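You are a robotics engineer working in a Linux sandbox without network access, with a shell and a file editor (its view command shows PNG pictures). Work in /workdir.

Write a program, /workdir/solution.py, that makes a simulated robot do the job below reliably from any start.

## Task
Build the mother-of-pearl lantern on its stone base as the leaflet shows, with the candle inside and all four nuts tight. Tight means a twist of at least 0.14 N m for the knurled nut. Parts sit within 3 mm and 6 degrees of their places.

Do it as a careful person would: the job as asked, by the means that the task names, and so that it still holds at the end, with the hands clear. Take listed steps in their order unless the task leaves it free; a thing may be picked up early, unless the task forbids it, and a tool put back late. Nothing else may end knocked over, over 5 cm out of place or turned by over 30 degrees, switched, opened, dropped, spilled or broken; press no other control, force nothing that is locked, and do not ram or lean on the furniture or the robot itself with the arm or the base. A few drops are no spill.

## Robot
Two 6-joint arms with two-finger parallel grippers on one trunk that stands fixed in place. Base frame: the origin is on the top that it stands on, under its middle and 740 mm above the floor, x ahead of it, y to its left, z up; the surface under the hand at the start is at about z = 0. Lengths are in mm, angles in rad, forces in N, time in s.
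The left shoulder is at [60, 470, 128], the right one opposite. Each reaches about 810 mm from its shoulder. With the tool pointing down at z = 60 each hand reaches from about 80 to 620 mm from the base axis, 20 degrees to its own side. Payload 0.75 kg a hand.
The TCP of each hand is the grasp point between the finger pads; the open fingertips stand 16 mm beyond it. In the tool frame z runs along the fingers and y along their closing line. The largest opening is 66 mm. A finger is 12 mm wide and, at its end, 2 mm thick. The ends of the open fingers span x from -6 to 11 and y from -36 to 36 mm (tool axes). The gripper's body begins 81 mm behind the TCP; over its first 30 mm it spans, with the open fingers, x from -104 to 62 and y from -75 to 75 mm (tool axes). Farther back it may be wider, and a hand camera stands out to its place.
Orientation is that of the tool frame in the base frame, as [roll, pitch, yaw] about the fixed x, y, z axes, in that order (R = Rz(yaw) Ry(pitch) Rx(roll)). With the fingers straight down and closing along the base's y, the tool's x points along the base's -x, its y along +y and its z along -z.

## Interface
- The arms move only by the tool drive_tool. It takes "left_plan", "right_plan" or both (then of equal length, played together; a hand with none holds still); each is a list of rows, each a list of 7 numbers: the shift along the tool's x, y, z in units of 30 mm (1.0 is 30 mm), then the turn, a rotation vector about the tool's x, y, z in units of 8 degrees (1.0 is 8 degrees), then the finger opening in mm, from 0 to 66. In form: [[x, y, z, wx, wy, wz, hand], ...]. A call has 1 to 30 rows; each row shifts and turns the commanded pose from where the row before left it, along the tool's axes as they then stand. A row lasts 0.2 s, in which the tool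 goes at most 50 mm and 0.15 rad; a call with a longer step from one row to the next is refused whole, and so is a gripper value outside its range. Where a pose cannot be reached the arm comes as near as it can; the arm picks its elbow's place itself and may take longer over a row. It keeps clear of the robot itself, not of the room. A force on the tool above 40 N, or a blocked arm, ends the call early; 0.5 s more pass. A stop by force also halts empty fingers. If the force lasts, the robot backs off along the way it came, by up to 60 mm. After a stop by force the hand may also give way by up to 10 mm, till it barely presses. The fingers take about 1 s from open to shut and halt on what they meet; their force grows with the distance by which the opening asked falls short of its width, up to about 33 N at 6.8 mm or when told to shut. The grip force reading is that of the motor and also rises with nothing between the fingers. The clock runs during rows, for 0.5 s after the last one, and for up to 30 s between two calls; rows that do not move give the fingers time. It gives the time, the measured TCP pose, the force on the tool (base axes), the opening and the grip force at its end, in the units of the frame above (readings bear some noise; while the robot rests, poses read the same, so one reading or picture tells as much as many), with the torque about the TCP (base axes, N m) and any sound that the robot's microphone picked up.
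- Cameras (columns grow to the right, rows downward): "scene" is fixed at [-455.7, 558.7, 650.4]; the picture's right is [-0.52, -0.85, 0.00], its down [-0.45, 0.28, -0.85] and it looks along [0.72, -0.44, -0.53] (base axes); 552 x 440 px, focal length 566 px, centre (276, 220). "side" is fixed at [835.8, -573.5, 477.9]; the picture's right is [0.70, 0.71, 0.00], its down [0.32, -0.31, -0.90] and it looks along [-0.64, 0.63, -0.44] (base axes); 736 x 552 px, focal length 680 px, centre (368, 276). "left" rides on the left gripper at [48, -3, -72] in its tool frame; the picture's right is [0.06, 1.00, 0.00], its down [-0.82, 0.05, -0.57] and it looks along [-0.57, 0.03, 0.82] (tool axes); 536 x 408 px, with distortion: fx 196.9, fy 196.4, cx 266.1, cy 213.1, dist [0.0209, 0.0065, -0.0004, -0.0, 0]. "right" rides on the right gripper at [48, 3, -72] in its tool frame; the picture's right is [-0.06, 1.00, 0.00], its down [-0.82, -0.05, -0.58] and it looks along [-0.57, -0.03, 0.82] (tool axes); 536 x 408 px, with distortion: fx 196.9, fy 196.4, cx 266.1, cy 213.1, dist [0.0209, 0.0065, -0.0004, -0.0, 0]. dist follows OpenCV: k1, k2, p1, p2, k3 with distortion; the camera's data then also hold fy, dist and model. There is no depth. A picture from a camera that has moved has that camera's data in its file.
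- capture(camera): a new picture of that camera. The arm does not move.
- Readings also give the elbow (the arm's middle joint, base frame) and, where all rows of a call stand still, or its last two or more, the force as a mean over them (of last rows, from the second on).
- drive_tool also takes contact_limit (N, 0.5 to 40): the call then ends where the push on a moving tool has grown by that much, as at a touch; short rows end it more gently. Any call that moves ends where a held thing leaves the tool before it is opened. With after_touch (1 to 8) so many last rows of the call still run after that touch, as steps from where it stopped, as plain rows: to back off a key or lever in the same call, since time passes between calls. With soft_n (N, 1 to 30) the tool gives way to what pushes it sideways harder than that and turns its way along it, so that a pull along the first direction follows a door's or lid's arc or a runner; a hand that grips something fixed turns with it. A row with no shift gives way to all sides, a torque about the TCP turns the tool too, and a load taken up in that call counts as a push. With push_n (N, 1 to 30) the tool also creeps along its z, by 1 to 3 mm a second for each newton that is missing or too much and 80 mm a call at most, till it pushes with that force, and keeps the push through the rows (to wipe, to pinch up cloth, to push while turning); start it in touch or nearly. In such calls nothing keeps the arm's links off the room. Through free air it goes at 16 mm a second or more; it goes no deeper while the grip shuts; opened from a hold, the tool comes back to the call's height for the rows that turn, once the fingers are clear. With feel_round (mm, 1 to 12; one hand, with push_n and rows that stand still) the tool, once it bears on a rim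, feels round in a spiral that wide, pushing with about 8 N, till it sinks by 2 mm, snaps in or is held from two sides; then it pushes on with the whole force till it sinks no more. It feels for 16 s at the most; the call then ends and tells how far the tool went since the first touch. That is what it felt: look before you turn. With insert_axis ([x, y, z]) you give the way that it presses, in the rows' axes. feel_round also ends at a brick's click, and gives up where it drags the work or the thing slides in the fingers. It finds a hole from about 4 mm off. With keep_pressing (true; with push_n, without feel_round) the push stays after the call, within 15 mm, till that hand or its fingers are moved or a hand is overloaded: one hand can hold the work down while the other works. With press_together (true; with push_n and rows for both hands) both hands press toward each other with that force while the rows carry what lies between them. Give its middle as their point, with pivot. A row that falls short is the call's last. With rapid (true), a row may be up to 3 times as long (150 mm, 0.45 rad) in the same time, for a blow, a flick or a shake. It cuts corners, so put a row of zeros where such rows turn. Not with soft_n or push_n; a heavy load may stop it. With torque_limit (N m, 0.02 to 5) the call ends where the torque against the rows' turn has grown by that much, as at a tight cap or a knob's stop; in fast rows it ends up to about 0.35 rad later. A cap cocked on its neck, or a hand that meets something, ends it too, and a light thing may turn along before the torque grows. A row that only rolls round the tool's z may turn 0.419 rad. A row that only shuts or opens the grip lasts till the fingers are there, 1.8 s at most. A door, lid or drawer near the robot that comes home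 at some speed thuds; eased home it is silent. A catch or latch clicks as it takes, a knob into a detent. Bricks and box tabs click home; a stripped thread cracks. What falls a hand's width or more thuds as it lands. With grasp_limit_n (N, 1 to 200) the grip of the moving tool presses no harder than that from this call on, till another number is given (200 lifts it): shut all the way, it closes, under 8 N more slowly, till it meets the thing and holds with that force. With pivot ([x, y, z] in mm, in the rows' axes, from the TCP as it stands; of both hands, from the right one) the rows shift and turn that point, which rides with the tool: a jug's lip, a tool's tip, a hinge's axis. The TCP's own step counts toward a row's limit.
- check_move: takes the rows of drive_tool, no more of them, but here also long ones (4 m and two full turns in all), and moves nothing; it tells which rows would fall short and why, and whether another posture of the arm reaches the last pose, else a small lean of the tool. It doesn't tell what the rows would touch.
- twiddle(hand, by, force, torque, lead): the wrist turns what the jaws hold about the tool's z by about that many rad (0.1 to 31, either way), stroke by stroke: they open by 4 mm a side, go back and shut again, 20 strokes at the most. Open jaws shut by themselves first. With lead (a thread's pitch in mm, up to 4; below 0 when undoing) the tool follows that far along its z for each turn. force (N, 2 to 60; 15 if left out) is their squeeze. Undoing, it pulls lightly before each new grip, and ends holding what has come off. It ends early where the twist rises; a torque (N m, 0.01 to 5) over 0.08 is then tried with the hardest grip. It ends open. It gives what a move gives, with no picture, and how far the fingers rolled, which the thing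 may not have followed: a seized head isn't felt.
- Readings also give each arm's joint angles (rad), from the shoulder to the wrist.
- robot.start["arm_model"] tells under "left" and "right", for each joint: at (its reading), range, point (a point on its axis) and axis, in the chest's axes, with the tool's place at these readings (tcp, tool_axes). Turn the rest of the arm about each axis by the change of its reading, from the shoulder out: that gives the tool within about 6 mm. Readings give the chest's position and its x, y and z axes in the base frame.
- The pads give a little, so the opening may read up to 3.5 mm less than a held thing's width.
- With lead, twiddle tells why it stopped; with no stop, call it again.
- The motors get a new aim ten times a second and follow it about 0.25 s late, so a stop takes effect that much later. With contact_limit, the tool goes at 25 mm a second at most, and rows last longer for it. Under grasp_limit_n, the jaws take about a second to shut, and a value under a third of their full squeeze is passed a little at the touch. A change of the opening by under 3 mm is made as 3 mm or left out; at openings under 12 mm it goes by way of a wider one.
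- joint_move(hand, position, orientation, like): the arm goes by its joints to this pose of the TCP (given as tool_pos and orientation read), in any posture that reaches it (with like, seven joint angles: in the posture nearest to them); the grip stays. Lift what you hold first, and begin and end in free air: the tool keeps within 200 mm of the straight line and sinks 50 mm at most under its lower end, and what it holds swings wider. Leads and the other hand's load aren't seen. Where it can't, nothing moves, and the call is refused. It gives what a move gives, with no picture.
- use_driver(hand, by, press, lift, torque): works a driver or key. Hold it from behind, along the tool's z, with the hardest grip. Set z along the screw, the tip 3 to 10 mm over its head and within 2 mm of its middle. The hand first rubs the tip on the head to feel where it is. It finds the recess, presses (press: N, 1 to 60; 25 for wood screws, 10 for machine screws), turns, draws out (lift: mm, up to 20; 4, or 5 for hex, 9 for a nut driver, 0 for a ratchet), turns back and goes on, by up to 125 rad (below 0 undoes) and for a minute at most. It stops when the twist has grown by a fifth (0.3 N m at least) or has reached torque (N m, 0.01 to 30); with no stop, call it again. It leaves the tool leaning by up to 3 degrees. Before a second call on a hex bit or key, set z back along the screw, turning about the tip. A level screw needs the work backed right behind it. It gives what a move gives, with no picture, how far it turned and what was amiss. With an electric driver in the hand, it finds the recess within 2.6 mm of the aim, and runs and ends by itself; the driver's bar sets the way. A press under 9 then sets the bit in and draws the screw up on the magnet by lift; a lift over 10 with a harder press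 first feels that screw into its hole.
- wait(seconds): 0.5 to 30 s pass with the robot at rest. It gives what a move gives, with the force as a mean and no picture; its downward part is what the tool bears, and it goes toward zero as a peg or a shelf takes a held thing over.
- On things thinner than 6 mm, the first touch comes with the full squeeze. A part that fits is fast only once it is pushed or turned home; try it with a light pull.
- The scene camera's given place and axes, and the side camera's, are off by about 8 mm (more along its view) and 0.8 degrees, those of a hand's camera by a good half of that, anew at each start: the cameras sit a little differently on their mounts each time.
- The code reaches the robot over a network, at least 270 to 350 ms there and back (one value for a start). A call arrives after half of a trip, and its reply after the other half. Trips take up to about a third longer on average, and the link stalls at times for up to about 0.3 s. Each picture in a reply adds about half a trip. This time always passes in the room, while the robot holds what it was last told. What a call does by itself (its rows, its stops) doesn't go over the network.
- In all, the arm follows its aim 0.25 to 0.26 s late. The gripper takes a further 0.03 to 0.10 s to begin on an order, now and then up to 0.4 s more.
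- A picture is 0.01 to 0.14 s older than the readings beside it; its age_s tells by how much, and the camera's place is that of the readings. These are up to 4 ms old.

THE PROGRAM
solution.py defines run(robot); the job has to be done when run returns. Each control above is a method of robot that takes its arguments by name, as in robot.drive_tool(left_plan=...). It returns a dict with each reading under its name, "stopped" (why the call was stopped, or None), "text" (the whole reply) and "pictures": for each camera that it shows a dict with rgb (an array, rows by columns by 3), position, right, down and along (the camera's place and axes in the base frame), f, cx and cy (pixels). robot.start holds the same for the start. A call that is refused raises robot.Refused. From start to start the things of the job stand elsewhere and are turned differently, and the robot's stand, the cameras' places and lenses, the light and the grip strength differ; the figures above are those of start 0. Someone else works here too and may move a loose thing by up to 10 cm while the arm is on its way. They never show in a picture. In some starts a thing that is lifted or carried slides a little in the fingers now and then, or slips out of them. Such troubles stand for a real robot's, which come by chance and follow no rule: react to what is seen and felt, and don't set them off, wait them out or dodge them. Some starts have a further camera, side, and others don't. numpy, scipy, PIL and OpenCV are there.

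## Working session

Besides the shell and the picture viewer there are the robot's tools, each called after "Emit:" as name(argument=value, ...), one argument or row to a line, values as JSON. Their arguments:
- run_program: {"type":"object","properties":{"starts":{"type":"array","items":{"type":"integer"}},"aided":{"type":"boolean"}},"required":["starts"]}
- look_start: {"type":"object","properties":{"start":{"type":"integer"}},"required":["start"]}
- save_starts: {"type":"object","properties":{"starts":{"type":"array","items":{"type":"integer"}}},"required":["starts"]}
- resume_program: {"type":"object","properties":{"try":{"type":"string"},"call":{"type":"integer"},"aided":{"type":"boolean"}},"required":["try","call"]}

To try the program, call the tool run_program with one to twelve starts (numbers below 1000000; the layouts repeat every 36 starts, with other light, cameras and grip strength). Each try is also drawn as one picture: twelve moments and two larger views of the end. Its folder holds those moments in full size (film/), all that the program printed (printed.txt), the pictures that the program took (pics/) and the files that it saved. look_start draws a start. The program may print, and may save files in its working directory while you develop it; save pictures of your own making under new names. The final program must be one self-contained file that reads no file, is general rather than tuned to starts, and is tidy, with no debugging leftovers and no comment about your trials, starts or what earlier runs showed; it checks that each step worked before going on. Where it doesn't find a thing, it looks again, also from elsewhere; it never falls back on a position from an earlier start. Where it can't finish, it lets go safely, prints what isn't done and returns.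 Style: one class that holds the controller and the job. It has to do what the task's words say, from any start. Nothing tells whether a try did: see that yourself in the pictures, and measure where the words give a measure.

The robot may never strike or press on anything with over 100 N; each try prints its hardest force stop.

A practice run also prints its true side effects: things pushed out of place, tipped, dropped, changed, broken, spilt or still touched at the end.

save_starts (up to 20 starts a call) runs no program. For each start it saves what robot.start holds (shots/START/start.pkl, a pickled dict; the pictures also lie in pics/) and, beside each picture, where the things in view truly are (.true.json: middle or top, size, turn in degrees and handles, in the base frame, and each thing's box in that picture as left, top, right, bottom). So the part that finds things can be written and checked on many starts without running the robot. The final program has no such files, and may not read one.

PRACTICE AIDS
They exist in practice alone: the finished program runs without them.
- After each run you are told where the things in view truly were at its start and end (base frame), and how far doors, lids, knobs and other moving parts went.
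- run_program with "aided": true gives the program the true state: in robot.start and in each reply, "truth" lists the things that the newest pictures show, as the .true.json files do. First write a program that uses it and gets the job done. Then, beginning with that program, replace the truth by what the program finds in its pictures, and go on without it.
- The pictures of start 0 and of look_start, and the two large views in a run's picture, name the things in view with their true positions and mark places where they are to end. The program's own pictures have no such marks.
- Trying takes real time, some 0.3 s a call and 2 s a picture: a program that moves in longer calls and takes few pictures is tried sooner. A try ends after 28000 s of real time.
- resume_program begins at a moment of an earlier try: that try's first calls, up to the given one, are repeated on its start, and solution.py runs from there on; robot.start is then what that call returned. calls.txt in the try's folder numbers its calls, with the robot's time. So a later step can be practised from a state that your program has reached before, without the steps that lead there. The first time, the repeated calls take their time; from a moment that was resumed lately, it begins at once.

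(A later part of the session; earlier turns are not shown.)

Emit:
run_program(
  starts=[304,305,306,307,308,309,310,311,312,313,314,315],
)

```text
start 304: the program ran to its end; ended at 1669 s after 813 calls; force stops 0; side effects: none; picture: runs/041_start304/film.png
truly, at the start (base frame, mm): candle cup middle [199.0, 422.0, 10.0], turned -23.0 degrees; pillar candle middle [38.0, 133.0, 20.0], turned -26.0 degrees; corner post middle [293.0, 335.0, 64.0], turned -91.0 degrees; corner post middle [293.0, 281.0, 64.0], turned -91.0 degrees; corner post middle [292.0, 227.0, 64.0], turned -91.0 degrees; corner post middle [292.0, 173.0, 64.0], turned -91.0 degrees; carved panel middle [403.0, 349.0, 25.0], turned -3.0 degrees; carved panel middle [400.0, 303.0, 25.0], turned -3.0 degrees; carved panel middle [397.0, 257.0, 25.0], turned -3.0 degrees; carved panel middle [394.0, 211.0, 25.0], turned -3.0 degrees; shell pane middle [412.0, -148.0, 34.0], turned -33.0 degrees; shell pane middle [387.0, -187.0, 34.0], turned -33.0 degrees; shell pane middle [362.0, -225.0, 34.0], turned -33.0 degrees; shell pane middle [337.0, -264.0, 34.0], turned -33.0 degrees; top frame middle [319.0, -449.0, 19.0], turned -100.0 degrees; copper cowl middle [401.0, 467.0, 26.0], turned 43.0 degrees
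truly, at the end (base frame, mm): candle cup middle [330.0, 0.0, 40.0], turned -98.0 degrees; pillar candle middle [331.0, 1.0, 54.0], turned -40.0 degrees; corner post middle [286.0, 44.0, 83.0], turned -90.0 degrees; corner post middle [286.0, -44.0, 83.0], turned 180.0 degrees; corner post middle [374.0, 44.0, 83.0], turned -180.0 degrees; corner post middle [443.0, -1.0, 33.0], turned 60.0 degrees; carved panel middle [403.0, 349.0, 25.0], turned -3.0 degrees; carved panel middle [400.0, 303.0, 25.0], turned -3.0 degrees; carved panel middle [397.0, 257.0, 25.0], turned -3.0 degrees; carved panel middle [394.0, 211.0, 25.0], turned -3.0 degrees; shell pane middle [412.0, -148.0, 34.0], turned -33.0 degrees; shell pane middle [387.0, -187.0, 34.0], turned -33.0 degrees; shell pane middle [362.0, -225.0, 34.0], turned -33.0 degrees; shell pane middle [337.0, -264.0, 34.0], turned -33.0 degrees; top frame middle [319.0, -449.0, 19.0], turned -100.0 degrees; copper cowl middle [401.0, 467.0, 26.0], turned 43.0 degrees
53]
 534 discover post 1 [-105. -184.   11.] [ 0. -1.  0.] rank 1 [0.31, 0.06, 0.05, 0.26, 0.4, 0.31, 0.54]
 534 discover post 1 [-105. -184.   11.] [ 0. -1.  0.] rank 1 [0.31, 0.07, 0.05, 0.26, 0.4, 0.31, 0.54]
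 544 TROUBLE the post is not to be seen
Setback: the post is not to be seen.
 606 TROUBLE the post is not to be seen
Setback: the post is not to be seen.
 667 discover post 1 [-106.  207.   11.] [-0.  1.  0.] rank 1 [0.32, 0.29, 0.36, 0.43, 0.43]
 679 TROUBLE the post is not to be seen
Setback: the post is not to be seen.
 739 TROUBLE the post is not to be seen
Setback: the post is not to be seen.
 800 discover post 1 [-104. -268.   11.] [-0.01  1.    0.  ] rank 1 [0.36, 0.03, 0.34, 0.31]
 800 discover post 1 [-104. -269.   11.] [-0.01  1.    0.  ] rank 1 [0.35, 0.03, 0.34, 0.31]
 810 TROUBLE the post is not to be seen
Setback: the post is not to be seen.
Not in place: post, panel, panel, panel, panel, pane, pane, pane, pane, frame, nut, nut, nut, nut, cowl.
calls 813 cpu 192

start 305: the program ran to its end; ended at 2913 s after 1718 calls; force stops 1, the hardest at 40 N; side effects: none; picture: runs/041_start305/film.png
truly, at the start (base frame, mm): candle cup middle [259.0, 407.0, 10.0], turned -163.0 degrees; pillar candle middle [112.0, 168.0, 20.0], turned -26.0 degrees; corner post middle [290.0, 306.0, 64.0], turned -96.0 degrees; corner post middle [285.0, 253.0, 64.0], turned -96.0 degrees; corner post middle [280.0, 199.0, 64.0], turned -96.0 degrees; corner post middle [274.0, 145.0, 64.0], turned -96.0 degrees; carved panel middle [387.0, 267.0, 25.0], turned 10.0 degrees; carved panel middle [395.0, 221.0, 25.0], turned 10.0 degrees; carved panel middle [403.0, 176.0, 25.0], turned 10.0 degrees; carved panel middle [410.0, 130.0, 25.0], turned 10.0 degrees; shell pane middle [356.0, -124.0, 34.0], turned -3.0 degrees; shell pane middle [353.0, -170.0, 34.0], turned -3.0 degrees; shell pane middle [350.0, -216.0, 34.0], turned -3.0 degrees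; shell pane middle [348.0, -262.0, 34.0], turned -3.0 degrees; top frame middle [395.0, -449.0, 19.0], turned -53.0 degrees; copper cowl middle [547.0, 402.0, 26.0], turned 152.0 degrees
truly, at the end (base frame, mm): candle cup middle [329.0, -3.0, 40.0], turned 120.0 degrees; pillar candle middle [329.0, -3.0, 54.0], turned -43.0 degrees; corner post middle [286.0, 43.0, 83.0], turned -92.0 degrees; corner post middle [374.0, 40.0, 83.0], turned -93.0 degrees; corner post middle [371.0, -48.0, 83.0], turned 177.0 degrees; corner post middle [283.0, -45.0, 83.0], turned -91.0 degrees; carved panel middle [331.0, 41.0, 56.0], turned -2.0 degrees; carved panel middle [284.0, -1.0, 56.0], turned -92.0 degrees; carved panel middle [328.0, -46.0, 56.0], turned 178.0 degrees; carved panel middle [373.0, -4.0, 56.0], turned 88.0 degrees; shell pane middle [331.0, 42.0, 105.0], turned -2.0 degrees; shell pane middle [372.0, -4.0, 105.0], turned 89.0 degrees; shell pane middle [327.0, -46.0, 105.0], turned -2.0 degrees; shell pane middle [285.0, 0.0, 105.0], turned 88.0 degrees; top frame middle [329.0, -3.0, 140.0], turned -2.0 degrees; copper cowl middle [330.0, -3.0, 162.0], turned 105.0 degrees
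688   roll -2.16 -> -2.185 20.8 [5.2, 9.3, 5.6] twist 0.18 
1690   roll -2.70 -> -2.698 35.8 [-3.9, -7.7, -5.2] twist 0.01 
1691   tight at 0.7, twist 0.244 base (331.5 -6.5 0.0 | 0.0 0.0 -2.4)
1692 TAKE cowl 1 left tilt 12 [555. 394.   0.] seat None q [-0.13  0.46  1.56 -0.02  0.96  0.17] cost 0.0 drop 0
1698 confirm 0.7419594820182058 0.7419594820182058
1700 take miss [-0.5 -1.  -0.8] [ 0.2 -0.2  0.1] share 0.67
1701 gripped 16.8 of 18.4 21.3
1703 held (-0.2 -0.1 -1.0 | -0.2 0.2 0.1) share 0.60
1703 LEAVE cowl 1 left tilt 12 [332.  -7. 138.] seat 0 q [-1.04  0.54  0.95 -0.01  1.48  0.08] cost 0.0 drop 0
1708   to 12.4: (0.8 -0.2 17.7 | 0.0 -0.3 0.0) share 0.58 (-0.0 -0.0 0.0 | -0.0 0.1 -0.1)
1710   to 2.4: (1.0 -0.3 4.5 | 0.0 -0.0 -0.1) share 0.57 (-0.0 -0.0 0.1 | -0.1 0.1 -0.1)
1712   to -2.0: (1.0 -0.0 0.2 | 0.1 -0.5 -0.2) share 0.59 (-0.0 -0.1 0.2 | -0.1 0.1 -0.1)
1715 left (0.8 -0.1 -0.0 | -0.1 -0.0 0.0) share 0.63
The lantern is built and its nuts are tight.
calls 1718 cpu 122

start 306: the program ran to its end; ended at 2653 s after 1376 calls; force stops 0; side effects: none; picture: runs/041_start306/film.png
truly, at the start (base frame, mm): candle cup middle [491.0, 417.0, 10.0], turned 124.0 degrees; pillar candle middle [157.0, 227.0, 20.0], turned -122.0 degrees; corner post middle [258.0, 462.0, 64.0], turned -81.0 degrees; corner post middle [267.0, 409.0, 64.0], turned -81.0 degrees; corner post middle [276.0, 356.0, 64.0], turned -81.0 degrees; corner post middle [285.0, 303.0, 64.0], turned -81.0 degrees; carved panel middle [380.0, 404.0, 25.0], turned 0.0 degrees; carved panel middle [380.0, 358.0, 25.0], turned 0.0 degrees; carved panel middle [380.0, 312.0, 25.0], turned 0.0 degrees; carved panel middle [380.0, 266.0, 25.0], turned 0.0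 degrees; shell pane middle [387.0, -16.0, 34.0], turned 0.0 degrees; shell pane middle [387.0, -62.0, 34.0], turned 0.0 degrees; shell pane middle [387.0, -108.0, 34.0], turned 0.0 degrees; shell pane middle [388.0, -154.0, 34.0], turned 0.0 degrees; top frame middle [243.0, -347.0, 19.0], turned -71.0 degrees; copper cowl middle [379.0, 516.0, 26.0], turned 30.0 degrees
truly, at the end (base frame, mm): candle cup middle [325.0, 109.0, 40.0], turned 46.0 degrees; pillar candle middle [326.0, 110.0, 54.0], turned -139.0 degrees; corner post middle [370.0, 150.0, 83.0], turned -92.0 degrees; corner post middle [281.0, 154.0, 83.0], turned -92.0 degrees; corner post middle [367.0, 63.0, 83.0], turned 176.0 degrees; corner post middle [279.0, 66.0, 83.0], turned -2.0 degrees; carved panel middle [326.0, 152.0, 56.0], turned -2.0 degrees; carved panel middle [280.0, 110.0, 56.0], turned -92.0 degrees; carved panel middle [368.0, 106.0, 56.0], turned -92.0 degrees; carved panel middle [323.0, 64.0, 56.0], turned -2.0 degrees; shell pane middle [280.0, 110.0, 105.0], turned -92.0 degrees; shell pane middle [323.0, 65.0, 105.0], turned -2.0 degrees; shell pane middle [325.0, 152.0, 105.0], turned -2.0 degrees; shell pane middle [368.0, 107.0, 105.0], turned 88.0 degrees; top frame middle [324.0, 109.0, 140.0], turned 88.0 degrees; copper cowl middle [324.0, 110.0, 162.0], turned -32.0 degrees
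] twist 0.45 
1349   roll -2.60 -> -2.623 20.7 [0.4, -3.7, 2.7] twist 0.43 
1351   roll -2.70 -> -2.697 35.7 [5.3, -9.1, 2.9] twist -0.02 
1352   tight at 1.1, twist 0.318 base (324.6 107.6 0.0 | 0.0 0.0 -2.2)
1353 TAKE cowl 1 left tilt 0 [381. 515.   0.] seat None q [0.14 0.07 2.13 0.01 0.95 0.05] cost 0.0 drop 0
1356 confirm 0.7409080134699666 0.7409080134699666
1358 take miss [-0.7 -0.5  0.6] [0.  0.  0.2] share 0.70
1359 gripped 16.8 of 18.4 32.7
1361 held (0.1 0.1 -0.9 | -0.1 -0.1 0.0) share 0.74
1361 LEAVE cowl 1 left tilt -0 [325. 108. 138.] seat 0 q [-0.94  0.31  1.3   0.    1.53  0.06] cost 0.0 drop 0
1367   to 12.4: (-0.3 -1.1 11.9 | -0.0 0.2 -0.2) share 0.61 (-0.1 0.0 0.1 | -0.0 0.1 0.0)
1369   to 2.4: (-0.1 -0.3 1.1 | 0.1 -0.1 -0.0) share 0.58 (-0.0 0.0 0.1 | 0.0 0.1 0.0)
1371   to -2.0: (-0.7 0.2 -0.3 | 0.2 -0.4 0.1) share 0.54 (-0.0 0.0 -0.1 | 0.0 0.2 0.0)
1374 left (-0.9 0.1 -0.4 | -0.0 0.2 0.0) share 0.61
The lantern is built and its nuts are tight.
calls 1376 cpu 141

start 307: the program ran to its end; ended at 2332 s after 1216 calls; force stops 0; side effects: none; picture: runs/041_start307/film.png
truly, at the start (base frame, mm): candle cup middle [70.0, 241.0, 10.0], turned 143.0 degrees; pillar candle middle [302.0, 343.0, 20.0], turned 169.0 degrees; corner post middle [286.0, 226.0, 64.0], turned -95.0 degrees; corner post middle [281.0, 172.0, 64.0], turned -95.0 degrees; corner post middle [277.0, 118.0, 64.0], turned -95.0 degrees; corner post middle [272.0, 64.0, 64.0], turned -95.0 degrees; carved panel middle [383.0, 200.0, 25.0], turned 12.0 degrees; carved panel middle [392.0, 155.0, 25.0], turned 12.0 degrees; carved panel middle [402.0, 110.0, 25.0], turned 12.0 degrees; carved panel middle [411.0, 65.0, 25.0], turned 12.0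 degrees; shell pane middle [285.0, -244.0, 34.0], turned -5.0 degrees; shell pane middle [281.0, -290.0, 34.0], turned -5.0 degrees; shell pane middle [278.0, -336.0, 34.0], turned -5.0 degrees; shell pane middle [274.0, -382.0, 34.0], turned -5.0 degrees; top frame middle [282.0, -533.0, 19.0], turned -96.0 degrees; copper cowl middle [609.0, 174.0, 26.0], turned -71.0 degrees
truly, at the end (base frame, mm): candle cup middle [326.0, -102.0, 40.0], turned 142.0 degrees; pillar candle middle [326.0, -103.0, 54.0], turned 108.0 degrees; corner post middle [372.0, -59.0, 83.0], turned 177.0 degrees; corner post middle [283.0, -56.0, 83.0], turned -92.0 degrees; corner post middle [280.0, -144.0, 83.0], turned 179.0 degrees; corner post middle [369.0, -147.0, 83.0], turned 177.0 degrees; carved panel middle [325.0, -145.0, 56.0], turned 178.0 degrees; carved panel middle [327.0, -58.0, 56.0], turned -2.0 degrees; carved panel middle [282.0, -100.0, 56.0], turned -92.0 degrees; carved panel middle [370.0, -104.0, 56.0], turned 88.0 degrees; shell pane middle [328.0, -57.0, 105.0], turned -2.0 degrees; shell pane middle [325.0, -146.0, 105.0], turned -2.0 degrees; shell pane middle [370.0, -103.0, 105.0], turned 88.0 degrees; shell pane middle [281.0, -100.0, 105.0], turned 88.0 degrees; top frame middle [326.0, -101.0, 140.0], turned -2.0 degrees; copper cowl middle [327.0, -101.0, 162.0], turned -132.0 degrees
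85   to -1.5: (-1.5 -1.0 0.3 | -0.1 0.3 0.1) share 0.66 (-0.0 -0.0 -0.0 | -0.1 -0.1 -0.1)
1188 left (-1.4 -1.0 0.0 | 0.0 0.0 -0.0) share 0.71
1188 TAKE cowl 1 right tilt 0 [179. -19.   0.] seat None q [1.29 0.48 1.5  0.02 1.18 0.02] cost 0.0 drop 0
1195 confirm 0.7012748213374944 0.7012748213374944
1197 take miss [-0.6 -1.7 -1.1] [ 0.2 -0.1 -0. ] share 0.61
1199 take miss [-0.4 -0.4  0.5] [-0.2 -0.1  0.1] share 0.61
1200 gripped 16.8 of 18.4 32.8
1202 held (-0.5 -0.2 -1.7 | -0.1 0.6 -0.0) share 0.66
1202 LEAVE cowl 1 right tilt 1 [327. -99. 138.] seat 0 q [ 0.93  0.33  1.26  0.02  1.56 -0.06] cost 0.0 drop 0
1207   to 12.4: (0.9 -0.5 12.3 | 0.1 -0.4 -0.3) share 0.59 (-0.1 -0.0 -0.1 | -0.0 0.2 -0.1)
1209   to 2.4: (1.2 -0.3 1.1 | 0.1 0.1 -0.1) share 0.50 (0.2 -0.0 -0.0 | -0.1 -0.1 0.0)
1211   to -2.0: (0.8 -0.2 0.0 | 0.0 0.2 -0.0) share 0.48 (0.3 -0.0 0.0 | -0.1 -0.3 0.0)
1214 left (0.5 0.0 -0.2 | 0.1 0.1 -0.2) share 0.54
The lantern is built and its nuts are tight.
calls 1216 cpu 120

start 308: the program ran to its end; ended at 2725 s after 1477 calls; force stops 1, the hardest at 40 N; side effects: none; picture: runs/041_start308/film.png
truly, at the start (base frame, mm): candle cup middle [230.0, 409.0, 10.0], turned -156.0 degrees; pillar candle middle [506.0, 274.0, 20.0], turned -133.0 degrees; corner post middle [201.0, 258.0, 64.0], turned -111.0 degrees; corner post middle [182.0, 207.0, 64.0], turned -111.0 degrees; corner post middle [163.0, 157.0, 64.0], turned -111.0 degrees; corner post middle [144.0, 106.0, 64.0], turned -111.0 degrees; carved panel middle [349.0, 274.0, 25.0], turned 2.0 degrees; carved panel middle [351.0, 229.0, 25.0], turned 2.0 degrees; carved panel middle [353.0, 183.0, 25.0], turned 2.0 degrees; carved panel middle [355.0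, 137.0, 25.0], turned 2.0 degrees; shell pane middle [341.0, -163.0, 34.0], turned 19.0 degrees; shell pane middle [356.0, -206.0, 34.0], turned 19.0 degrees; shell pane middle [371.0, -250.0, 34.0], turned 19.0 degrees; shell pane middle [386.0, -293.0, 34.0], turned 19.0 degrees; top frame middle [248.0, -436.0, 19.0], turned -77.0 degrees; copper cowl middle [341.0, 370.0, 26.0], turned -55.0 degrees
truly, at the end (base frame, mm): candle cup middle [327.0, -7.0, 40.0], turned 127.0 degrees; pillar candle middle [326.0, -6.0, 54.0], turned 169.0 degrees; corner post middle [290.0, 44.0, 83.0], turned 173.0 degrees; corner post middle [365.0, -56.0, 83.0], turned 169.0 degrees; corner post middle [378.0, 32.0, 83.0], turned -98.0 degrees; corner post middle [277.0, -43.0, 83.0], turned 172.0 degrees; carved panel middle [334.0, 38.0, 56.0], turned -8.0 degrees; carved panel middle [284.0, 0.0, 56.0], turned -99.0 degrees; carved panel middle [371.0, -12.0, 56.0], turned -98.0 degrees; carved panel middle [321.0, -50.0, 56.0], turned 172.0 degrees; shell pane middle [333.0, 38.0, 105.0], turned -8.0 degrees; shell pane middle [372.0, -11.0, 105.0], turned 82.0 degrees; shell pane middle [321.0, -49.0, 105.0], turned -8.0 degrees; shell pane middle [283.0, 0.0, 105.0], turned 81.0 degrees; top frame middle [328.0, -6.0, 140.0], turned -8.0 degrees; copper cowl middle [329.0, -6.0, 162.0], turned -107.0 degrees
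twist 0.34 
1447   roll -2.49 -> -2.506 20.6 [1.6, 0.3, -1.0] twist 0.30 
1449   roll -2.70 -> -2.695 35.5 [-4.7, -6.5, -3.8] twist 0.00 
1450   tight at 0.2, twist 0.306 base (323.2 -4.5 0.0 | 0.0 0.0 -7.9)
1451 TAKE cowl 1 left tilt 12 [334. 370.   0.] seat None q [-0.36 -0.15  2.41 -0.    0.64 -0.14] cost 0.0 drop 0
1457 confirm 0.6839776727645736 0.6839776727645736
1459 take miss [-0.9 -0.2 -0.7] [-0.1  0.2  0.4] share 0.64
1460 gripped 16.5 of 18.4 33.4
1462 held (0.7 0.1 0.6 | 0.2 0.1 -0.0) share 0.63
1462 LEAVE cowl 1 left tilt 12 [323.  -5. 138.] seat 0 q [-1.05  0.51  0.99 -0.06  1.39  0.11] cost 0.0 drop 0
1467   to 12.4: (0.3 0.6 10.7 | 0.2 0.3 0.0) share 0.61 (0.0 0.0 -0.0 | 0.1 -0.1 -0.0)
1469   to 2.4: (-0.1 0.9 0.9 | 0.2 0.1 -0.1) share 0.58 (0.0 0.0 -0.0 | 0.2 0.0 -0.1)
1471   to -2.0: (0.1 1.2 0.3 | 0.2 -0.2 0.0) share 0.59 (0.0 0.0 -0.0 | 0.2 0.1 -0.1)
1474 left (0.1 1.2 -0.5 | -0.1 -0.1 0.2) share 0.64
The lantern is built and its nuts are tight.
calls 1477 cpu 142

start 309: the program ran to its end; ended at 3014 s after 1665 calls; force stops 1, the hardest at 40 N; side effects: none; picture: runs/041_start309/film.png
truly, at the start (base frame, mm): candle cup middle [155.0, 279.0, 10.0], turned 53.0 degrees; pillar candle middle [538.0, 355.0, 20.0], turned -162.0 degrees; corner post middle [275.0, 286.0, 64.0], turned -91.0 degrees; corner post middle [273.0, 232.0, 64.0], turned -91.0 degrees; corner post middle [272.0, 178.0, 64.0], turned -91.0 degrees; corner post middle [271.0, 124.0, 64.0], turned -91.0 degrees; carved panel middle [380.0, 279.0, 25.0], turned 0.0 degrees; carved panel middle [380.0, 233.0, 25.0], turned 0.0 degrees; carved panel middle [381.0, 187.0, 25.0], turned 0.0 degrees; carved panel middle [381.0, 141.0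, 25.0], turned 0.0 degrees; shell pane middle [310.0, -132.0, 34.0], turned 2.0 degrees; shell pane middle [312.0, -178.0, 34.0], turned 2.0 degrees; shell pane middle [314.0, -224.0, 34.0], turned 2.0 degrees; shell pane middle [315.0, -270.0, 34.0], turned 2.0 degrees; top frame middle [424.0, -443.0, 19.0], turned -93.0 degrees; copper cowl middle [317.0, 488.0, 26.0], turned 31.0 degrees
truly, at the end (base frame, mm): candle cup middle [327.0, 0.0, 40.0], turned 22.0 degrees; pillar candle middle [328.0, 1.0, 54.0], turned 108.0 degrees; corner post middle [372.0, 45.0, 83.0], turned 179.0 degrees; corner post middle [372.0, -43.0, 83.0], turned -90.0 degrees; corner post middle [284.0, -43.0, 83.0], turned -90.0 degrees; corner post middle [284.0, 45.0, 83.0], turned 1.0 degrees; carved panel middle [329.0, 45.0, 56.0], turned 0.0 degrees; carved panel middle [284.0, 2.0, 56.0], turned -90.0 degrees; carved panel middle [372.0, 1.0, 56.0], turned -90.0 degrees; carved panel middle [328.0, -43.0, 56.0], turned 180.0 degrees; shell pane middle [328.0, 45.0, 105.0], turned 0.0 degrees; shell pane middle [372.0, 1.0, 105.0], turned 90.0 degrees; shell pane middle [328.0, -43.0, 105.0], turned 0.0 degrees; shell pane middle [284.0, 1.0, 105.0], turned 90.0 degrees; top frame middle [329.0, 0.0, 140.0], turned 0.0 degrees; copper cowl middle [329.0, 1.0, 162.0], turned -29.0 degrees
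-2.697 35.9 [-1.2, 0.4, -0.9] twist 0.01 
1636   tight at 0.4, twist 0.265 base (332.8 -1.1 0.0 | 0.0 0.0 -0.6)
1637 TAKE cowl 1 left tilt 12 [326. 488.   0.] seat None q [ 0.09 -0.22  2.48 -0.05  0.72  0.05] cost 0.0 drop 0
1643 confirm 0.7502664740235655 0.7502664740235655
1645 take miss [-0.7  0.4 -0.6] [ 0.   0.1 -0.1] share 0.66
1646 gripped 17.0 of 18.4 19.8
1648 held (0.4 -0.1 0.3 | -0.1 -0.2 0.1) share 0.65
1648 LEAVE cowl 1 left tilt 12 [334.  -2. 138.] seat 0 q [-1.03  0.53  0.95 -0.03  1.49 -0.04] cost 0.0 drop 0
1654   to 12.4: (0.7 -1.7 10.3 | -0.3 0.1 -0.1) share 0.60 (-0.1 -0.0 0.0 | 0.0 0.1 0.0)
1656   to 12.4: (-0.0 -0.1 12.0 | -0.1 -0.1 0.1) share 0.58 (-0.0 -0.0 0.0 | -0.0 0.1 0.0)
1658   to 2.4: (0.1 0.1 2.9 | -0.1 -0.1 0.1) share 0.58 (-0.0 -0.0 0.1 | -0.1 0.1 0.0)
1660   to -2.0: (0.2 0.2 -0.2 | -0.1 -0.2 0.1) share 0.60 (0.0 -0.0 0.1 | -0.1 0.2 0.1)
1663 left (0.1 0.4 -0.5 | 0.0 0.1 0.2) share 0.65
The lantern is built and its nuts are tight.
calls 1665 cpu 132

start 310: the program ran to its end; ended at 3776 s after 2179 calls; force stops 0; side effects: none; picture: runs/041_start310/film.png
truly, at the start (base frame, mm): candle cup middle [144.0, 249.0, 10.0], turned 139.0 degrees; pillar candle middle [184.0, 68.0, 20.0], turned 36.0 degrees; corner post middle [256.0, 295.0, 64.0], turned -87.0 degrees; corner post middle [259.0, 241.0, 64.0], turned -87.0 degrees; corner post middle [262.0, 187.0, 64.0], turned -87.0 degrees; corner post middle [265.0, 134.0, 64.0], turned -87.0 degrees; carved panel middle [368.0, 282.0, 25.0], turned 0.0 degrees; carved panel middle [369.0, 236.0, 25.0], turned 0.0 degrees; carved panel middle [369.0, 190.0, 25.0], turned 0.0 degrees; carved panel middle [369.0, 144.0, 25.0], turned 0.0 degrees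; shell pane middle [353.0, -175.0, 34.0], turned -3.0 degrees; shell pane middle [350.0, -221.0, 34.0], turned -3.0 degrees; shell pane middle [348.0, -267.0, 34.0], turned -3.0 degrees; shell pane middle [345.0, -313.0, 34.0], turned -3.0 degrees; top frame middle [260.0, -490.0, 19.0], turned -85.0 degrees; copper cowl middle [605.0, 222.0, 26.0], turned 86.0 degrees
truly, at the end (base frame, mm): candle cup middle [343.0, -63.0, 40.0], turned 115.0 degrees; pillar candle middle [344.0, -63.0, 54.0], turned 42.0 degrees; corner post middle [293.0, -101.0, 83.0], turned 80.0 degrees; corner post middle [380.0, -114.0, 83.0], turned 172.0 degrees; corner post middle [392.0, -26.0, 83.0], turned -99.0 degrees; corner post middle [306.0, -14.0, 83.0], turned -97.0 degrees; carved panel middle [349.0, -20.0, 56.0], turned 171.0 degrees; carved panel middle [299.0, -57.0, 56.0], turned -98.0 degrees; carved panel middle [337.0, -107.0, 56.0], turned 172.0 degrees; carved panel middle [386.0, -69.0, 56.0], turned -98.0 degrees; shell pane middle [349.0, -20.0, 105.0], turned -8.0 degrees; shell pane middle [337.0, -108.0, 105.0], turned -8.0 degrees; shell pane middle [386.0, -69.0, 105.0], turned 82.0 degrees; shell pane middle [300.0, -57.0, 105.0], turned 82.0 degrees; top frame middle [343.0, -64.0, 140.0], turned -9.0 degrees; copper cowl middle [342.0, -64.0, 162.0], turned 47.0 degrees
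9   roll -2.02 -> -2.039 20.8 [-4.4, -5.8, -0.9] twist 0.15 
2151   roll -2.70 -> -2.691 35.9 [0.5, -1.1, -0.3] twist 0.00 
2152   tight at 0.7, twist 0.228 base (343.2 -65.6 0.0 | 0.0 0.0 -8.5)
2153 TAKE cowl 1 left tilt 24 [605. 217.   0.] seat None q [-0.41  0.66  1.25 -0.05  0.85  0.13] cost 0.0 drop 0
2159 confirm 0.5599090892980572 0.5599090892980572
2161 take miss [ 0.4 -1.1 -0.5] [ 0.2  0.1 -0. ] share 0.47
2162 gripped 16.9 of 18.4 19.8
2164 held (-0.9 -0.2 0.6 | -0.3 0.3 0.1) share 0.41
2164 LEAVE cowl 1 left tilt 24 [343. -67. 138.] seat 0 q [-1.06  0.61  0.87 -0.06  1.27  0.14] cost 0.0 drop 0
2169   to 12.4: (-0.4 -0.1 11.1 | 0.2 -0.1 0.1) share 0.45 (-0.1 0.0 0.1 | -0.0 0.1 0.0)
2171   to 2.4: (0.7 -0.9 4.8 | -0.1 -0.4 0.2) share 0.48 (-0.1 -0.0 0.1 | -0.0 0.2 0.1)
2173   to -2.0: (-0.0 -0.9 0.2 | 0.1 -0.5 -0.3) share 0.44 (-0.1 -0.0 0.2 | -0.0 0.4 0.0)
2176 left (-0.2 -1.0 -0.0 | -0.1 -0.1 -0.2) share 0.55
The lantern is built and its nuts are tight.
calls 2179 cpu 148

start 311: the program ran to its end; ended at 2794 s after 1457 calls; force stops 1, the hardest at 40 N; side effects: none; picture: runs/041_start311/film.png
truly, at the start (base frame, mm): candle cup middle [180.0, 377.0, 10.0], turned -43.0 degrees; pillar candle middle [333.0, 473.0, 20.0], turned -43.0 degrees; corner post middle [172.0, 213.0, 64.0], turned -78.0 degrees; corner post middle [183.0, 160.0, 64.0], turned -78.0 degrees; corner post middle [195.0, 107.0, 64.0], turned -78.0 degrees; corner post middle [206.0, 54.0, 64.0], turned -78.0 degrees; carved panel middle [378.0, 305.0, 25.0], turned 6.0 degrees; carved panel middle [383.0, 259.0, 25.0], turned 6.0 degrees; carved panel middle [388.0, 213.0, 25.0], turned 6.0 degrees; carved panel middle [393.0, 168.0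, 25.0], turned 6.0 degrees; shell pane middle [374.0, -147.0, 34.0], turned -2.0 degrees; shell pane middle [372.0, -193.0, 34.0], turned -2.0 degrees; shell pane middle [370.0, -239.0, 34.0], turned -2.0 degrees; shell pane middle [368.0, -285.0, 34.0], turned -2.0 degrees; top frame middle [293.0, -468.0, 19.0], turned -94.0 degrees; copper cowl middle [503.0, 445.0, 26.0], turned -41.0 degrees
truly, at the end (base frame, mm): pillar candle middle [328.0, 8.0, 54.0], turned -133.0 degrees; corner post middle [371.0, -39.0, 83.0], turned 178.0 degrees; corner post middle [372.0, 50.0, 83.0], turned -91.0 degrees; corner post middle [283.0, -37.0, 83.0], turned -90.0 degrees; corner post middle [284.0, 51.0, 83.0], turned -1.0 degrees; carved panel middle [329.0, 51.0, 56.0], turned -1.0 degrees; carved panel middle [284.0, 7.0, 56.0], turned -91.0 degrees; carved panel middle [372.0, 6.0, 56.0], turned -91.0 degrees; carved panel middle [327.0, -37.0, 56.0], turned 179.0 degrees; shell pane middle [329.0, 50.0, 105.0], turned -1.0 degrees; shell pane middle [371.0, 6.0, 105.0], turned 89.0 degrees; shell pane middle [326.0, -37.0, 105.0], turned -1.0 degrees; shell pane middle [283.0, 7.0, 105.0], turned 89.0 degrees; top frame middle [328.0, 6.0, 140.0], turned -1.0 degrees; copper cowl middle [327.0, 6.0, 162.0], turned -102.0 degrees; knurled nut middle [284.0, 51.0, 155.0], turned -30.0 degrees
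oll -2.56 -> -2.588 20.7 [-8.2, -14.7, -1.5] twist 0.44 
1430   roll -2.70 -> -2.700 35.6 [12.0, 18.8, 6.6] twist -0.03 
1431   tight at 0.6, twist 0.388 base (326.2 7.7 0.0 | 0.0 0.0 -0.6)
1432 TAKE cowl 1 left tilt 12 [501. 446.   0.] seat None q [-0.07  0.28  1.83  0.03  0.8  -0.07] cost 0.0 drop 0
1438 confirm 0.7283876259719184 0.7283876259719184
1440 take miss [-0.2  0.3 -0.1] [ 0.1 -0.3  0. ] share 0.63
1441 gripped 16.8 of 18.4 32.1
1443 held (0.0 -0.1 -0.2 | -0.4 0.3 0.0) share 0.54
1443 LEAVE cowl 1 left tilt 12 [326.   8. 138.] seat 0 q [-1.05  0.47  1.06  0.    1.38  0.01] cost 0.0 drop 0
1448   to 12.4: (-0.3 -0.8 11.3 | -0.2 0.3 -0.3) share 0.57 (0.0 -0.0 0.0 | -0.0 -0.0 -0.0)
1450   to 2.4: (-0.4 -0.9 1.3 | -0.3 0.2 -0.3) share 0.56 (-0.0 -0.0 0.0 | -0.1 0.1 -0.0)
1452   to -2.0: (0.1 -0.9 -0.0 | -0.3 -0.2 -0.2) share 0.57 (-0.0 -0.1 0.0 | -0.0 0.2 0.0)
1455 left (-0.1 -0.8 -0.1 | -0.2 0.0 -0.1) share 0.64
The lantern is built and its nuts are tight.
calls 1457 cpu 150

start 312: the program ran to its end; ended at 2667 s after 1398 calls; force stops 2, the hardest at 40 N; side effects: none; picture: runs/041_start312/film.png
truly, at the start (base frame, mm): candle cup middle [480.0, 296.0, 10.0], turned -68.0 degrees; pillar candle middle [330.0, 516.0, 20.0], turned -89.0 degrees; corner post middle [177.0, 327.0, 64.0], turned -64.0 degrees; corner post middle [200.0, 278.0, 64.0], turned -64.0 degrees; corner post middle [224.0, 229.0, 64.0], turned -64.0 degrees; corner post middle [247.0, 181.0, 64.0], turned -64.0 degrees; carved panel middle [362.0, 294.0, 25.0], turned -3.0 degrees; carved panel middle [360.0, 248.0, 25.0], turned -3.0 degrees; carved panel middle [357.0, 202.0, 25.0], turned -3.0 degrees; carved panel middle [355.0, 156.0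, 25.0], turned -3.0 degrees; shell pane middle [381.0, -124.0, 34.0], turned 3.0 degrees; shell pane middle [384.0, -170.0, 34.0], turned 3.0 degrees; shell pane middle [386.0, -216.0, 34.0], turned 3.0 degrees; shell pane middle [388.0, -262.0, 34.0], turned 3.0 degrees; top frame middle [434.0, -437.0, 19.0], turned -88.0 degrees; copper cowl middle [422.0, 421.0, 26.0], turned 27.0 degrees
truly, at the end (base frame, mm): candle cup middle [331.0, -2.0, 40.0], turned -133.0 degrees; pillar candle middle [331.0, -1.0, 54.0], turned 176.0 degrees; corner post middle [370.0, -50.0, 83.0], turned 175.0 degrees; corner post middle [379.0, 38.0, 83.0], turned -96.0 degrees; corner post middle [283.0, -42.0, 83.0], turned -94.0 degrees; corner post middle [291.0, 46.0, 83.0], turned -94.0 degrees; carved panel middle [334.0, 42.0, 56.0], turned -5.0 degrees; carved panel middle [287.0, 2.0, 56.0], turned -96.0 degrees; carved panel middle [374.0, -6.0, 56.0], turned -96.0 degrees; carved panel middle [327.0, -46.0, 56.0], turned 175.0 degrees; shell pane middle [334.0, 42.0, 105.0], turned 175.0 degrees; shell pane middle [374.0, -5.0, 105.0], turned 84.0 degrees; shell pane middle [327.0, -46.0, 105.0], turned -5.0 degrees; shell pane middle [286.0, 2.0, 105.0], turned 84.0 degrees; top frame middle [330.0, -2.0, 140.0], turned -5.0 degrees; copper cowl middle [331.0, -2.0, 162.0], turned -24.0 degrees
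t 0.24 
1371   roll -2.70 -> -2.697 36.4 [-10.5, 14.4, -7.3] twist -0.03 
1372   tight at 0.3, twist 0.317 base (330.9 -0.3 0.0 | 0.0 0.0 -4.9)
1373 TAKE cowl 1 left tilt 12 [419. 422.   0.] seat None q [-0.12  0.07  2.15 -0.04  0.71  0.09] cost 0.0 drop 0
1376 confirm 0.724280090141946 0.724280090141946
1378 take miss [-1.9  0.7  0.1] [0.  0.2 0.1] share 0.65
1380 take miss [-0.5  0.3  0.1] [-0.  -0.4 -0.5] share 0.62
1381 gripped 16.7 of 18.4 33.2
1383 held (0.4 0.0 0.2 | -0.1 0.5 -0.1) share 0.62
1383 LEAVE cowl 1 left tilt 12 [330.  -0. 138.] seat 0 q [-1.05  0.51  1.   -0.02  1.4   0.01] cost 0.0 drop 0
1389   to 12.4: (0.5 -1.0 12.9 | -0.1 -0.2 -0.2) share 0.58 (0.0 -0.0 0.0 | -0.0 -0.1 -0.1)
1391   to 2.4: (-0.5 0.0 5.2 | 0.0 -0.1 -0.3) share 0.57 (0.0 -0.0 0.1 | -0.0 -0.0 -0.1)
1393   to -2.0: (0.7 0.9 -0.1 | -0.0 0.0 0.1) share 0.57 (0.0 0.0 0.1 | -0.0 0.1 -0.2)
1396 left (0.7 0.8 -0.4 | -0.0 0.1 0.0) share 0.62
The lantern is built and its nuts are tight.
calls 1398 cpu 127

start 313: the program ran to its end; ended at 2488 s after 1285 calls; force stops 1, the hardest at 40 N; side effects: none; picture: runs/041_start313/film.png
truly, at the start (base frame, mm): candle cup middle [321.0, 352.0, 10.0], turned -12.0 degrees; pillar candle middle [188.0, 208.0, 20.0], turned 2.0 degrees; corner post middle [99.0, 107.0, 64.0], turned -60.0 degrees; corner post middle [126.0, 60.0, 64.0], turned -60.0 degrees; corner post middle [153.0, 13.0, 64.0], turned -60.0 degrees; corner post middle [181.0, -33.0, 64.0], turned -60.0 degrees; carved panel middle [287.0, 160.0, 25.0], turned 10.0 degrees; carved panel middle [295.0, 114.0, 25.0], turned 10.0 degrees; carved panel middle [304.0, 69.0, 25.0], turned 10.0 degrees; carved panel middle [312.0, 24.0, 25.0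], turned 10.0 degrees; shell pane middle [358.0, -247.0, 34.0], turned 13.0 degrees; shell pane middle [368.0, -292.0, 34.0], turned 13.0 degrees; shell pane middle [378.0, -336.0, 34.0], turned 13.0 degrees; shell pane middle [388.0, -381.0, 34.0], turned 13.0 degrees; top frame middle [282.0, -528.0, 19.0], turned -62.0 degrees; copper cowl middle [160.0, 344.0, 26.0], turned 96.0 degrees
truly, at the end (base frame, mm): candle cup middle [331.0, -106.0, 40.0], turned -78.0 degrees; pillar candle middle [331.0, -105.0, 54.0], turned -32.0 degrees; corner post middle [371.0, -152.0, 83.0], turned 176.0 degrees; corner post middle [284.0, -146.0, 83.0], turned 177.0 degrees; corner post middle [289.0, -59.0, 83.0], turned -94.0 degrees; corner post middle [378.0, -64.0, 83.0], turned -3.0 degrees; carved panel middle [328.0, -149.0, 56.0], turned 176.0 degrees; carved panel middle [335.0, -62.0, 56.0], turned -3.0 degrees; carved panel middle [375.0, -108.0, 56.0], turned 86.0 degrees; carved panel middle [287.0, -103.0, 56.0], turned 86.0 degrees; shell pane middle [333.0, -62.0, 105.0], turned -4.0 degrees; shell pane middle [328.0, -150.0, 105.0], turned -4.0 degrees; shell pane middle [374.0, -109.0, 105.0], turned 86.0 degrees; shell pane middle [287.0, -103.0, 105.0], turned 86.0 degrees; top frame middle [331.0, -105.0, 140.0], turned -4.0 degrees; copper cowl middle [332.0, -104.0, 162.0], turned 15.0 degrees
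-0.5 -1.2 0.0 | 0.0 0.0 -0.0) share 0.71
1255 TAKE cowl 1 right tilt 0 [ 59. -79.   0.] seat None q [ 1.58  0.26  1.85 -0.04  1.08  0.02] cost 0.0 drop 0
1262 confirm 0.6096466769633481 0.6096466769633481
1264 take miss [-2.3  0.3 -1.5] [-0.1 -0.4 -0.1] share 0.64
1266 take miss [-0.2  0.1 -0.2] [-0.1  0.2 -0.1] share 0.62
1267 gripped 16.6 of 18.4 33.3
1269 held (-0.0 -0.3 0.0 | -0.3 -0.3 0.0) share 0.67
1269 LEAVE cowl 1 right tilt -0 [ 336. -101.  138.] seat 0 q [ 0.93  0.37  1.21 -0.05  1.62 -0.04] cost 0.0 drop 0
1274   to 12.4: (1.9 -0.5 14.3 | 0.0 -0.1 0.1) share 0.58 (0.1 -0.1 -0.0 | -0.1 -0.1 0.0)
1276   to 12.4: (0.3 -0.5 11.2 | -0.0 0.1 0.2) share 0.57 (-0.1 -0.1 -0.1 | -0.1 0.1 -0.0)
1278   to 2.4: (1.8 -0.5 5.1 | -0.1 -0.2 0.2) share 0.57 (0.0 -0.1 -0.2 | -0.1 -0.0 0.1)
1280   to -2.0: (1.3 -0.3 1.9 | -0.1 -0.5 0.2) share 0.55 (0.1 -0.1 -0.3 | -0.2 -0.0 0.0)
1283 left (1.0 -0.3 0.0 | -0.1 0.1 0.0) share 0.50
The lantern is built and its nuts are tight.
calls 1285 cpu 131

start 314: the program ran to its end; ended at 2542 s after 1277 calls; force stops 0; side effects: none; picture: runs/041_start314/film.png
truly, at the start (base frame, mm): candle cup middle [205.0, 328.0, 10.0], turned 111.0 degrees; pillar candle middle [528.0, 214.0, 20.0], turned -82.0 degrees; corner post middle [237.0, 194.0, 64.0], turned -97.0 degrees; corner post middle [230.0, 141.0, 64.0], turned -97.0 degrees; corner post middle [223.0, 87.0, 64.0], turned -97.0 degrees; corner post middle [216.0, 34.0, 64.0], turned -97.0 degrees; carved panel middle [382.0, 164.0, 25.0], turned -9.0 degrees; carved panel middle [375.0, 119.0, 25.0], turned -9.0 degrees; carved panel middle [368.0, 73.0, 25.0], turned -9.0 degrees; carved panel middle [361.0, 28.0, 25.0], turned -9.0 degrees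; shell pane middle [421.0, -268.0, 34.0], turned -13.0 degrees; shell pane middle [410.0, -312.0, 34.0], turned -13.0 degrees; shell pane middle [400.0, -357.0, 34.0], turned -13.0 degrees; shell pane middle [389.0, -402.0, 34.0], turned -13.0 degrees; top frame middle [318.0, -536.0, 19.0], turned -95.0 degrees; copper cowl middle [393.0, 297.0, 26.0], turned 106.0 degrees
truly, at the end (base frame, mm): candle cup middle [329.0, -106.0, 40.0], turned 63.0 degrees; corner post middle [376.0, -64.0, 83.0], turned -91.0 degrees; corner post middle [288.0, -60.0, 83.0], turned -94.0 degrees; corner post middle [371.0, -153.0, 83.0], turned 177.0 degrees; corner post middle [283.0, -148.0, 83.0], turned 177.0 degrees; carved panel middle [332.0, -62.0, 56.0], turned 177.0 degrees; carved panel middle [328.0, -150.0, 56.0], turned 176.0 degrees; carved panel middle [285.0, -104.0, 56.0], turned -93.0 degrees; carved panel middle [374.0, -108.0, 56.0], turned 87.0 degrees; shell pane middle [332.0, -63.0, 105.0], turned -3.0 degrees; shell pane middle [328.0, -151.0, 105.0], turned -3.0 degrees; shell pane middle [374.0, -109.0, 105.0], turned 87.0 degrees; shell pane middle [285.0, -104.0, 105.0], turned 87.0 degrees; top frame middle [330.0, -106.0, 140.0], turned -4.0 degrees; copper cowl middle [330.0, -106.0, 162.0], turned 43.0 degrees; knurled nut middle [288.0, -60.0, 155.0], turned -85.0 degrees
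-0.0 -0.1 -0.2) share 0.72 (-0.1 0.0 0.0 | -0.0 -0.0 0.0)
1250 left (0.8 -0.6 0.0 | 0.0 0.0 -0.0) share 0.75
1250 TAKE cowl 1 right tilt 0 [140. -81.   0.] seat None q [ 1.38  0.28  1.82 -0.02  1.05  0.04] cost 0.0 drop 0
1256 confirm 0.7257061987245921 0.7257061987245921
1258 take miss [-0.7  0.3  1. ] [ 0.1  0.1 -0.2] share 0.63
1259 gripped 16.8 of 18.4 32.3
1261 held (1.0 0.0 -1.7 | -0.0 0.2 -0.0) share 0.68
1261 LEAVE cowl 1 right tilt 0 [ 333. -106.  138.] seat 0 q [ 0.94  0.34  1.25 -0.02  1.55 -0.08] cost 0.0 drop 0
1266   to 12.4: (0.3 -1.7 12.3 | -0.2 -0.2 -0.1) share 0.61 (-0.0 -0.0 0.1 | -0.0 0.0 0.1)
1268   to 12.4: (-0.0 -0.2 13.0 | -0.0 0.3 0.1) share 0.62 (-0.0 -0.0 0.0 | -0.0 0.0 0.1)
1270   to 2.4: (0.3 0.1 2.6 | -0.0 -0.0 0.1) share 0.59 (0.1 -0.0 -0.1 | 0.0 -0.2 0.1)
1272   to -2.0: (0.1 0.3 -0.1 | 0.0 0.0 0.1) share 0.56 (0.1 0.0 -0.1 | -0.0 -0.2 0.1)
1275 left (0.2 0.3 -0.6 | 0.1 0.1 0.1) share 0.56
The lantern is built and its nuts are tight.
calls 1277 cpu 125

start 315: the program ran to its end; ended at 2533 s after 1341 calls; force stops 1, the hardest at 40 N; side effects: none; picture: runs/041_start315/film.png
truly, at the start (base frame, mm): candle cup middle [348.0, 396.0, 10.0], turned -27.0 degrees; pillar candle middle [385.0, 475.0, 20.0], turned 13.0 degrees; corner post middle [217.0, 342.0, 64.0], turned -85.0 degrees; corner post middle [221.0, 288.0, 64.0], turned -85.0 degrees; corner post middle [225.0, 234.0, 64.0], turned -85.0 degrees; corner post middle [230.0, 180.0, 64.0], turned -85.0 degrees; carved panel middle [325.0, 266.0, 25.0], turned 22.0 degrees; carved panel middle [342.0, 223.0, 25.0], turned 22.0 degrees; carved panel middle [359.0, 181.0, 25.0], turned 22.0 degrees; carved panel middle [377.0, 138.0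, 25.0], turned 22.0 degrees; shell pane middle [401.0, -165.0, 34.0], turned 9.0 degrees; shell pane middle [408.0, -211.0, 34.0], turned 9.0 degrees; shell pane middle [415.0, -256.0, 34.0], turned 9.0 degrees; shell pane middle [422.0, -302.0, 34.0], turned 9.0 degrees; top frame middle [233.0, -381.0, 19.0], turned -86.0 degrees; copper cowl middle [503.0, 304.0, 26.0], turned 42.0 degrees
truly, at the end (base frame, mm): candle cup middle [329.0, 1.0, 40.0], turned -105.0 degrees; pillar candle middle [330.0, 1.0, 54.0], turned -80.0 degrees; corner post middle [371.0, -46.0, 83.0], turned 87.0 degrees; corner post middle [283.0, -41.0, 83.0], turned -92.0 degrees; corner post middle [375.0, 43.0, 83.0], turned -3.0 degrees; corner post middle [287.0, 46.0, 83.0], turned -3.0 degrees; carved panel middle [331.0, 45.0, 56.0], turned -2.0 degrees; carved panel middle [285.0, 3.0, 56.0], turned -92.0 degrees; carved panel middle [373.0, -1.0, 56.0], turned -93.0 degrees; carved panel middle [327.0, -43.0, 56.0], turned -2.0 degrees; shell pane middle [332.0, 44.0, 105.0], turned -2.0 degrees; shell pane middle [373.0, -2.0, 105.0], turned 88.0 degrees; shell pane middle [327.0, -43.0, 105.0], turned -3.0 degrees; shell pane middle [286.0, 2.0, 105.0], turned 88.0 degrees; top frame middle [329.0, 0.0, 140.0], turned -2.0 degrees; copper cowl middle [330.0, 0.0, 162.0], turned 9.0 degrees
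 0.33 
1315   roll -2.47 -> -2.489 20.7 [-3.3, 6.9, 1.0] twist 0.32 
1317   roll -2.70 -> -2.695 35.6 [6.5, -10.3, 5.3] twist -0.01 
1318   tight at 0.7, twist 0.293 base (333.7 0.1 0.0 | 0.0 0.0 -2.5)
1319 TAKE cowl 1 left tilt 12 [508. 302.   0.] seat None q [-0.36  0.39  1.67 -0.01  0.9   0.18] cost 0.0 drop 0
1322 confirm 0.7035283517826834 0.7035283517826834
1324 take miss [-1.1 -0.7 -0.7] [-0.   0.2 -0.1] share 0.64
1325 gripped 16.5 of 18.4 32.7
1327 held (0.6 -0.0 0.5 | -0.1 -0.1 0.0) share 0.63
1327 LEAVE cowl 1 left tilt 12 [333.  -1. 138.] seat 0 q [-1.05  0.53  0.97  0.03  1.46  0.02] cost 0.0 drop 0
1332   to 12.4: (-0.1 0.6 11.9 | 0.2 0.1 -0.4) share 0.56 (0.0 -0.0 0.2 | 0.0 -0.1 -0.0)
1334   to 2.4: (0.2 0.7 3.2 | 0.1 0.1 0.0) share 0.57 (0.0 -0.0 0.1 | 0.0 -0.0 -0.0)
1336   to -2.0: (0.6 0.8 -0.3 | 0.1 -0.0 0.0) share 0.57 (0.1 -0.0 0.2 | -0.0 -0.0 -0.1)
1339 left (0.5 0.8 -0.6 | -0.0 0.1 -0.0) share 0.60
The lantern is built and its nuts are tight.
calls 1341 cpu 126
```

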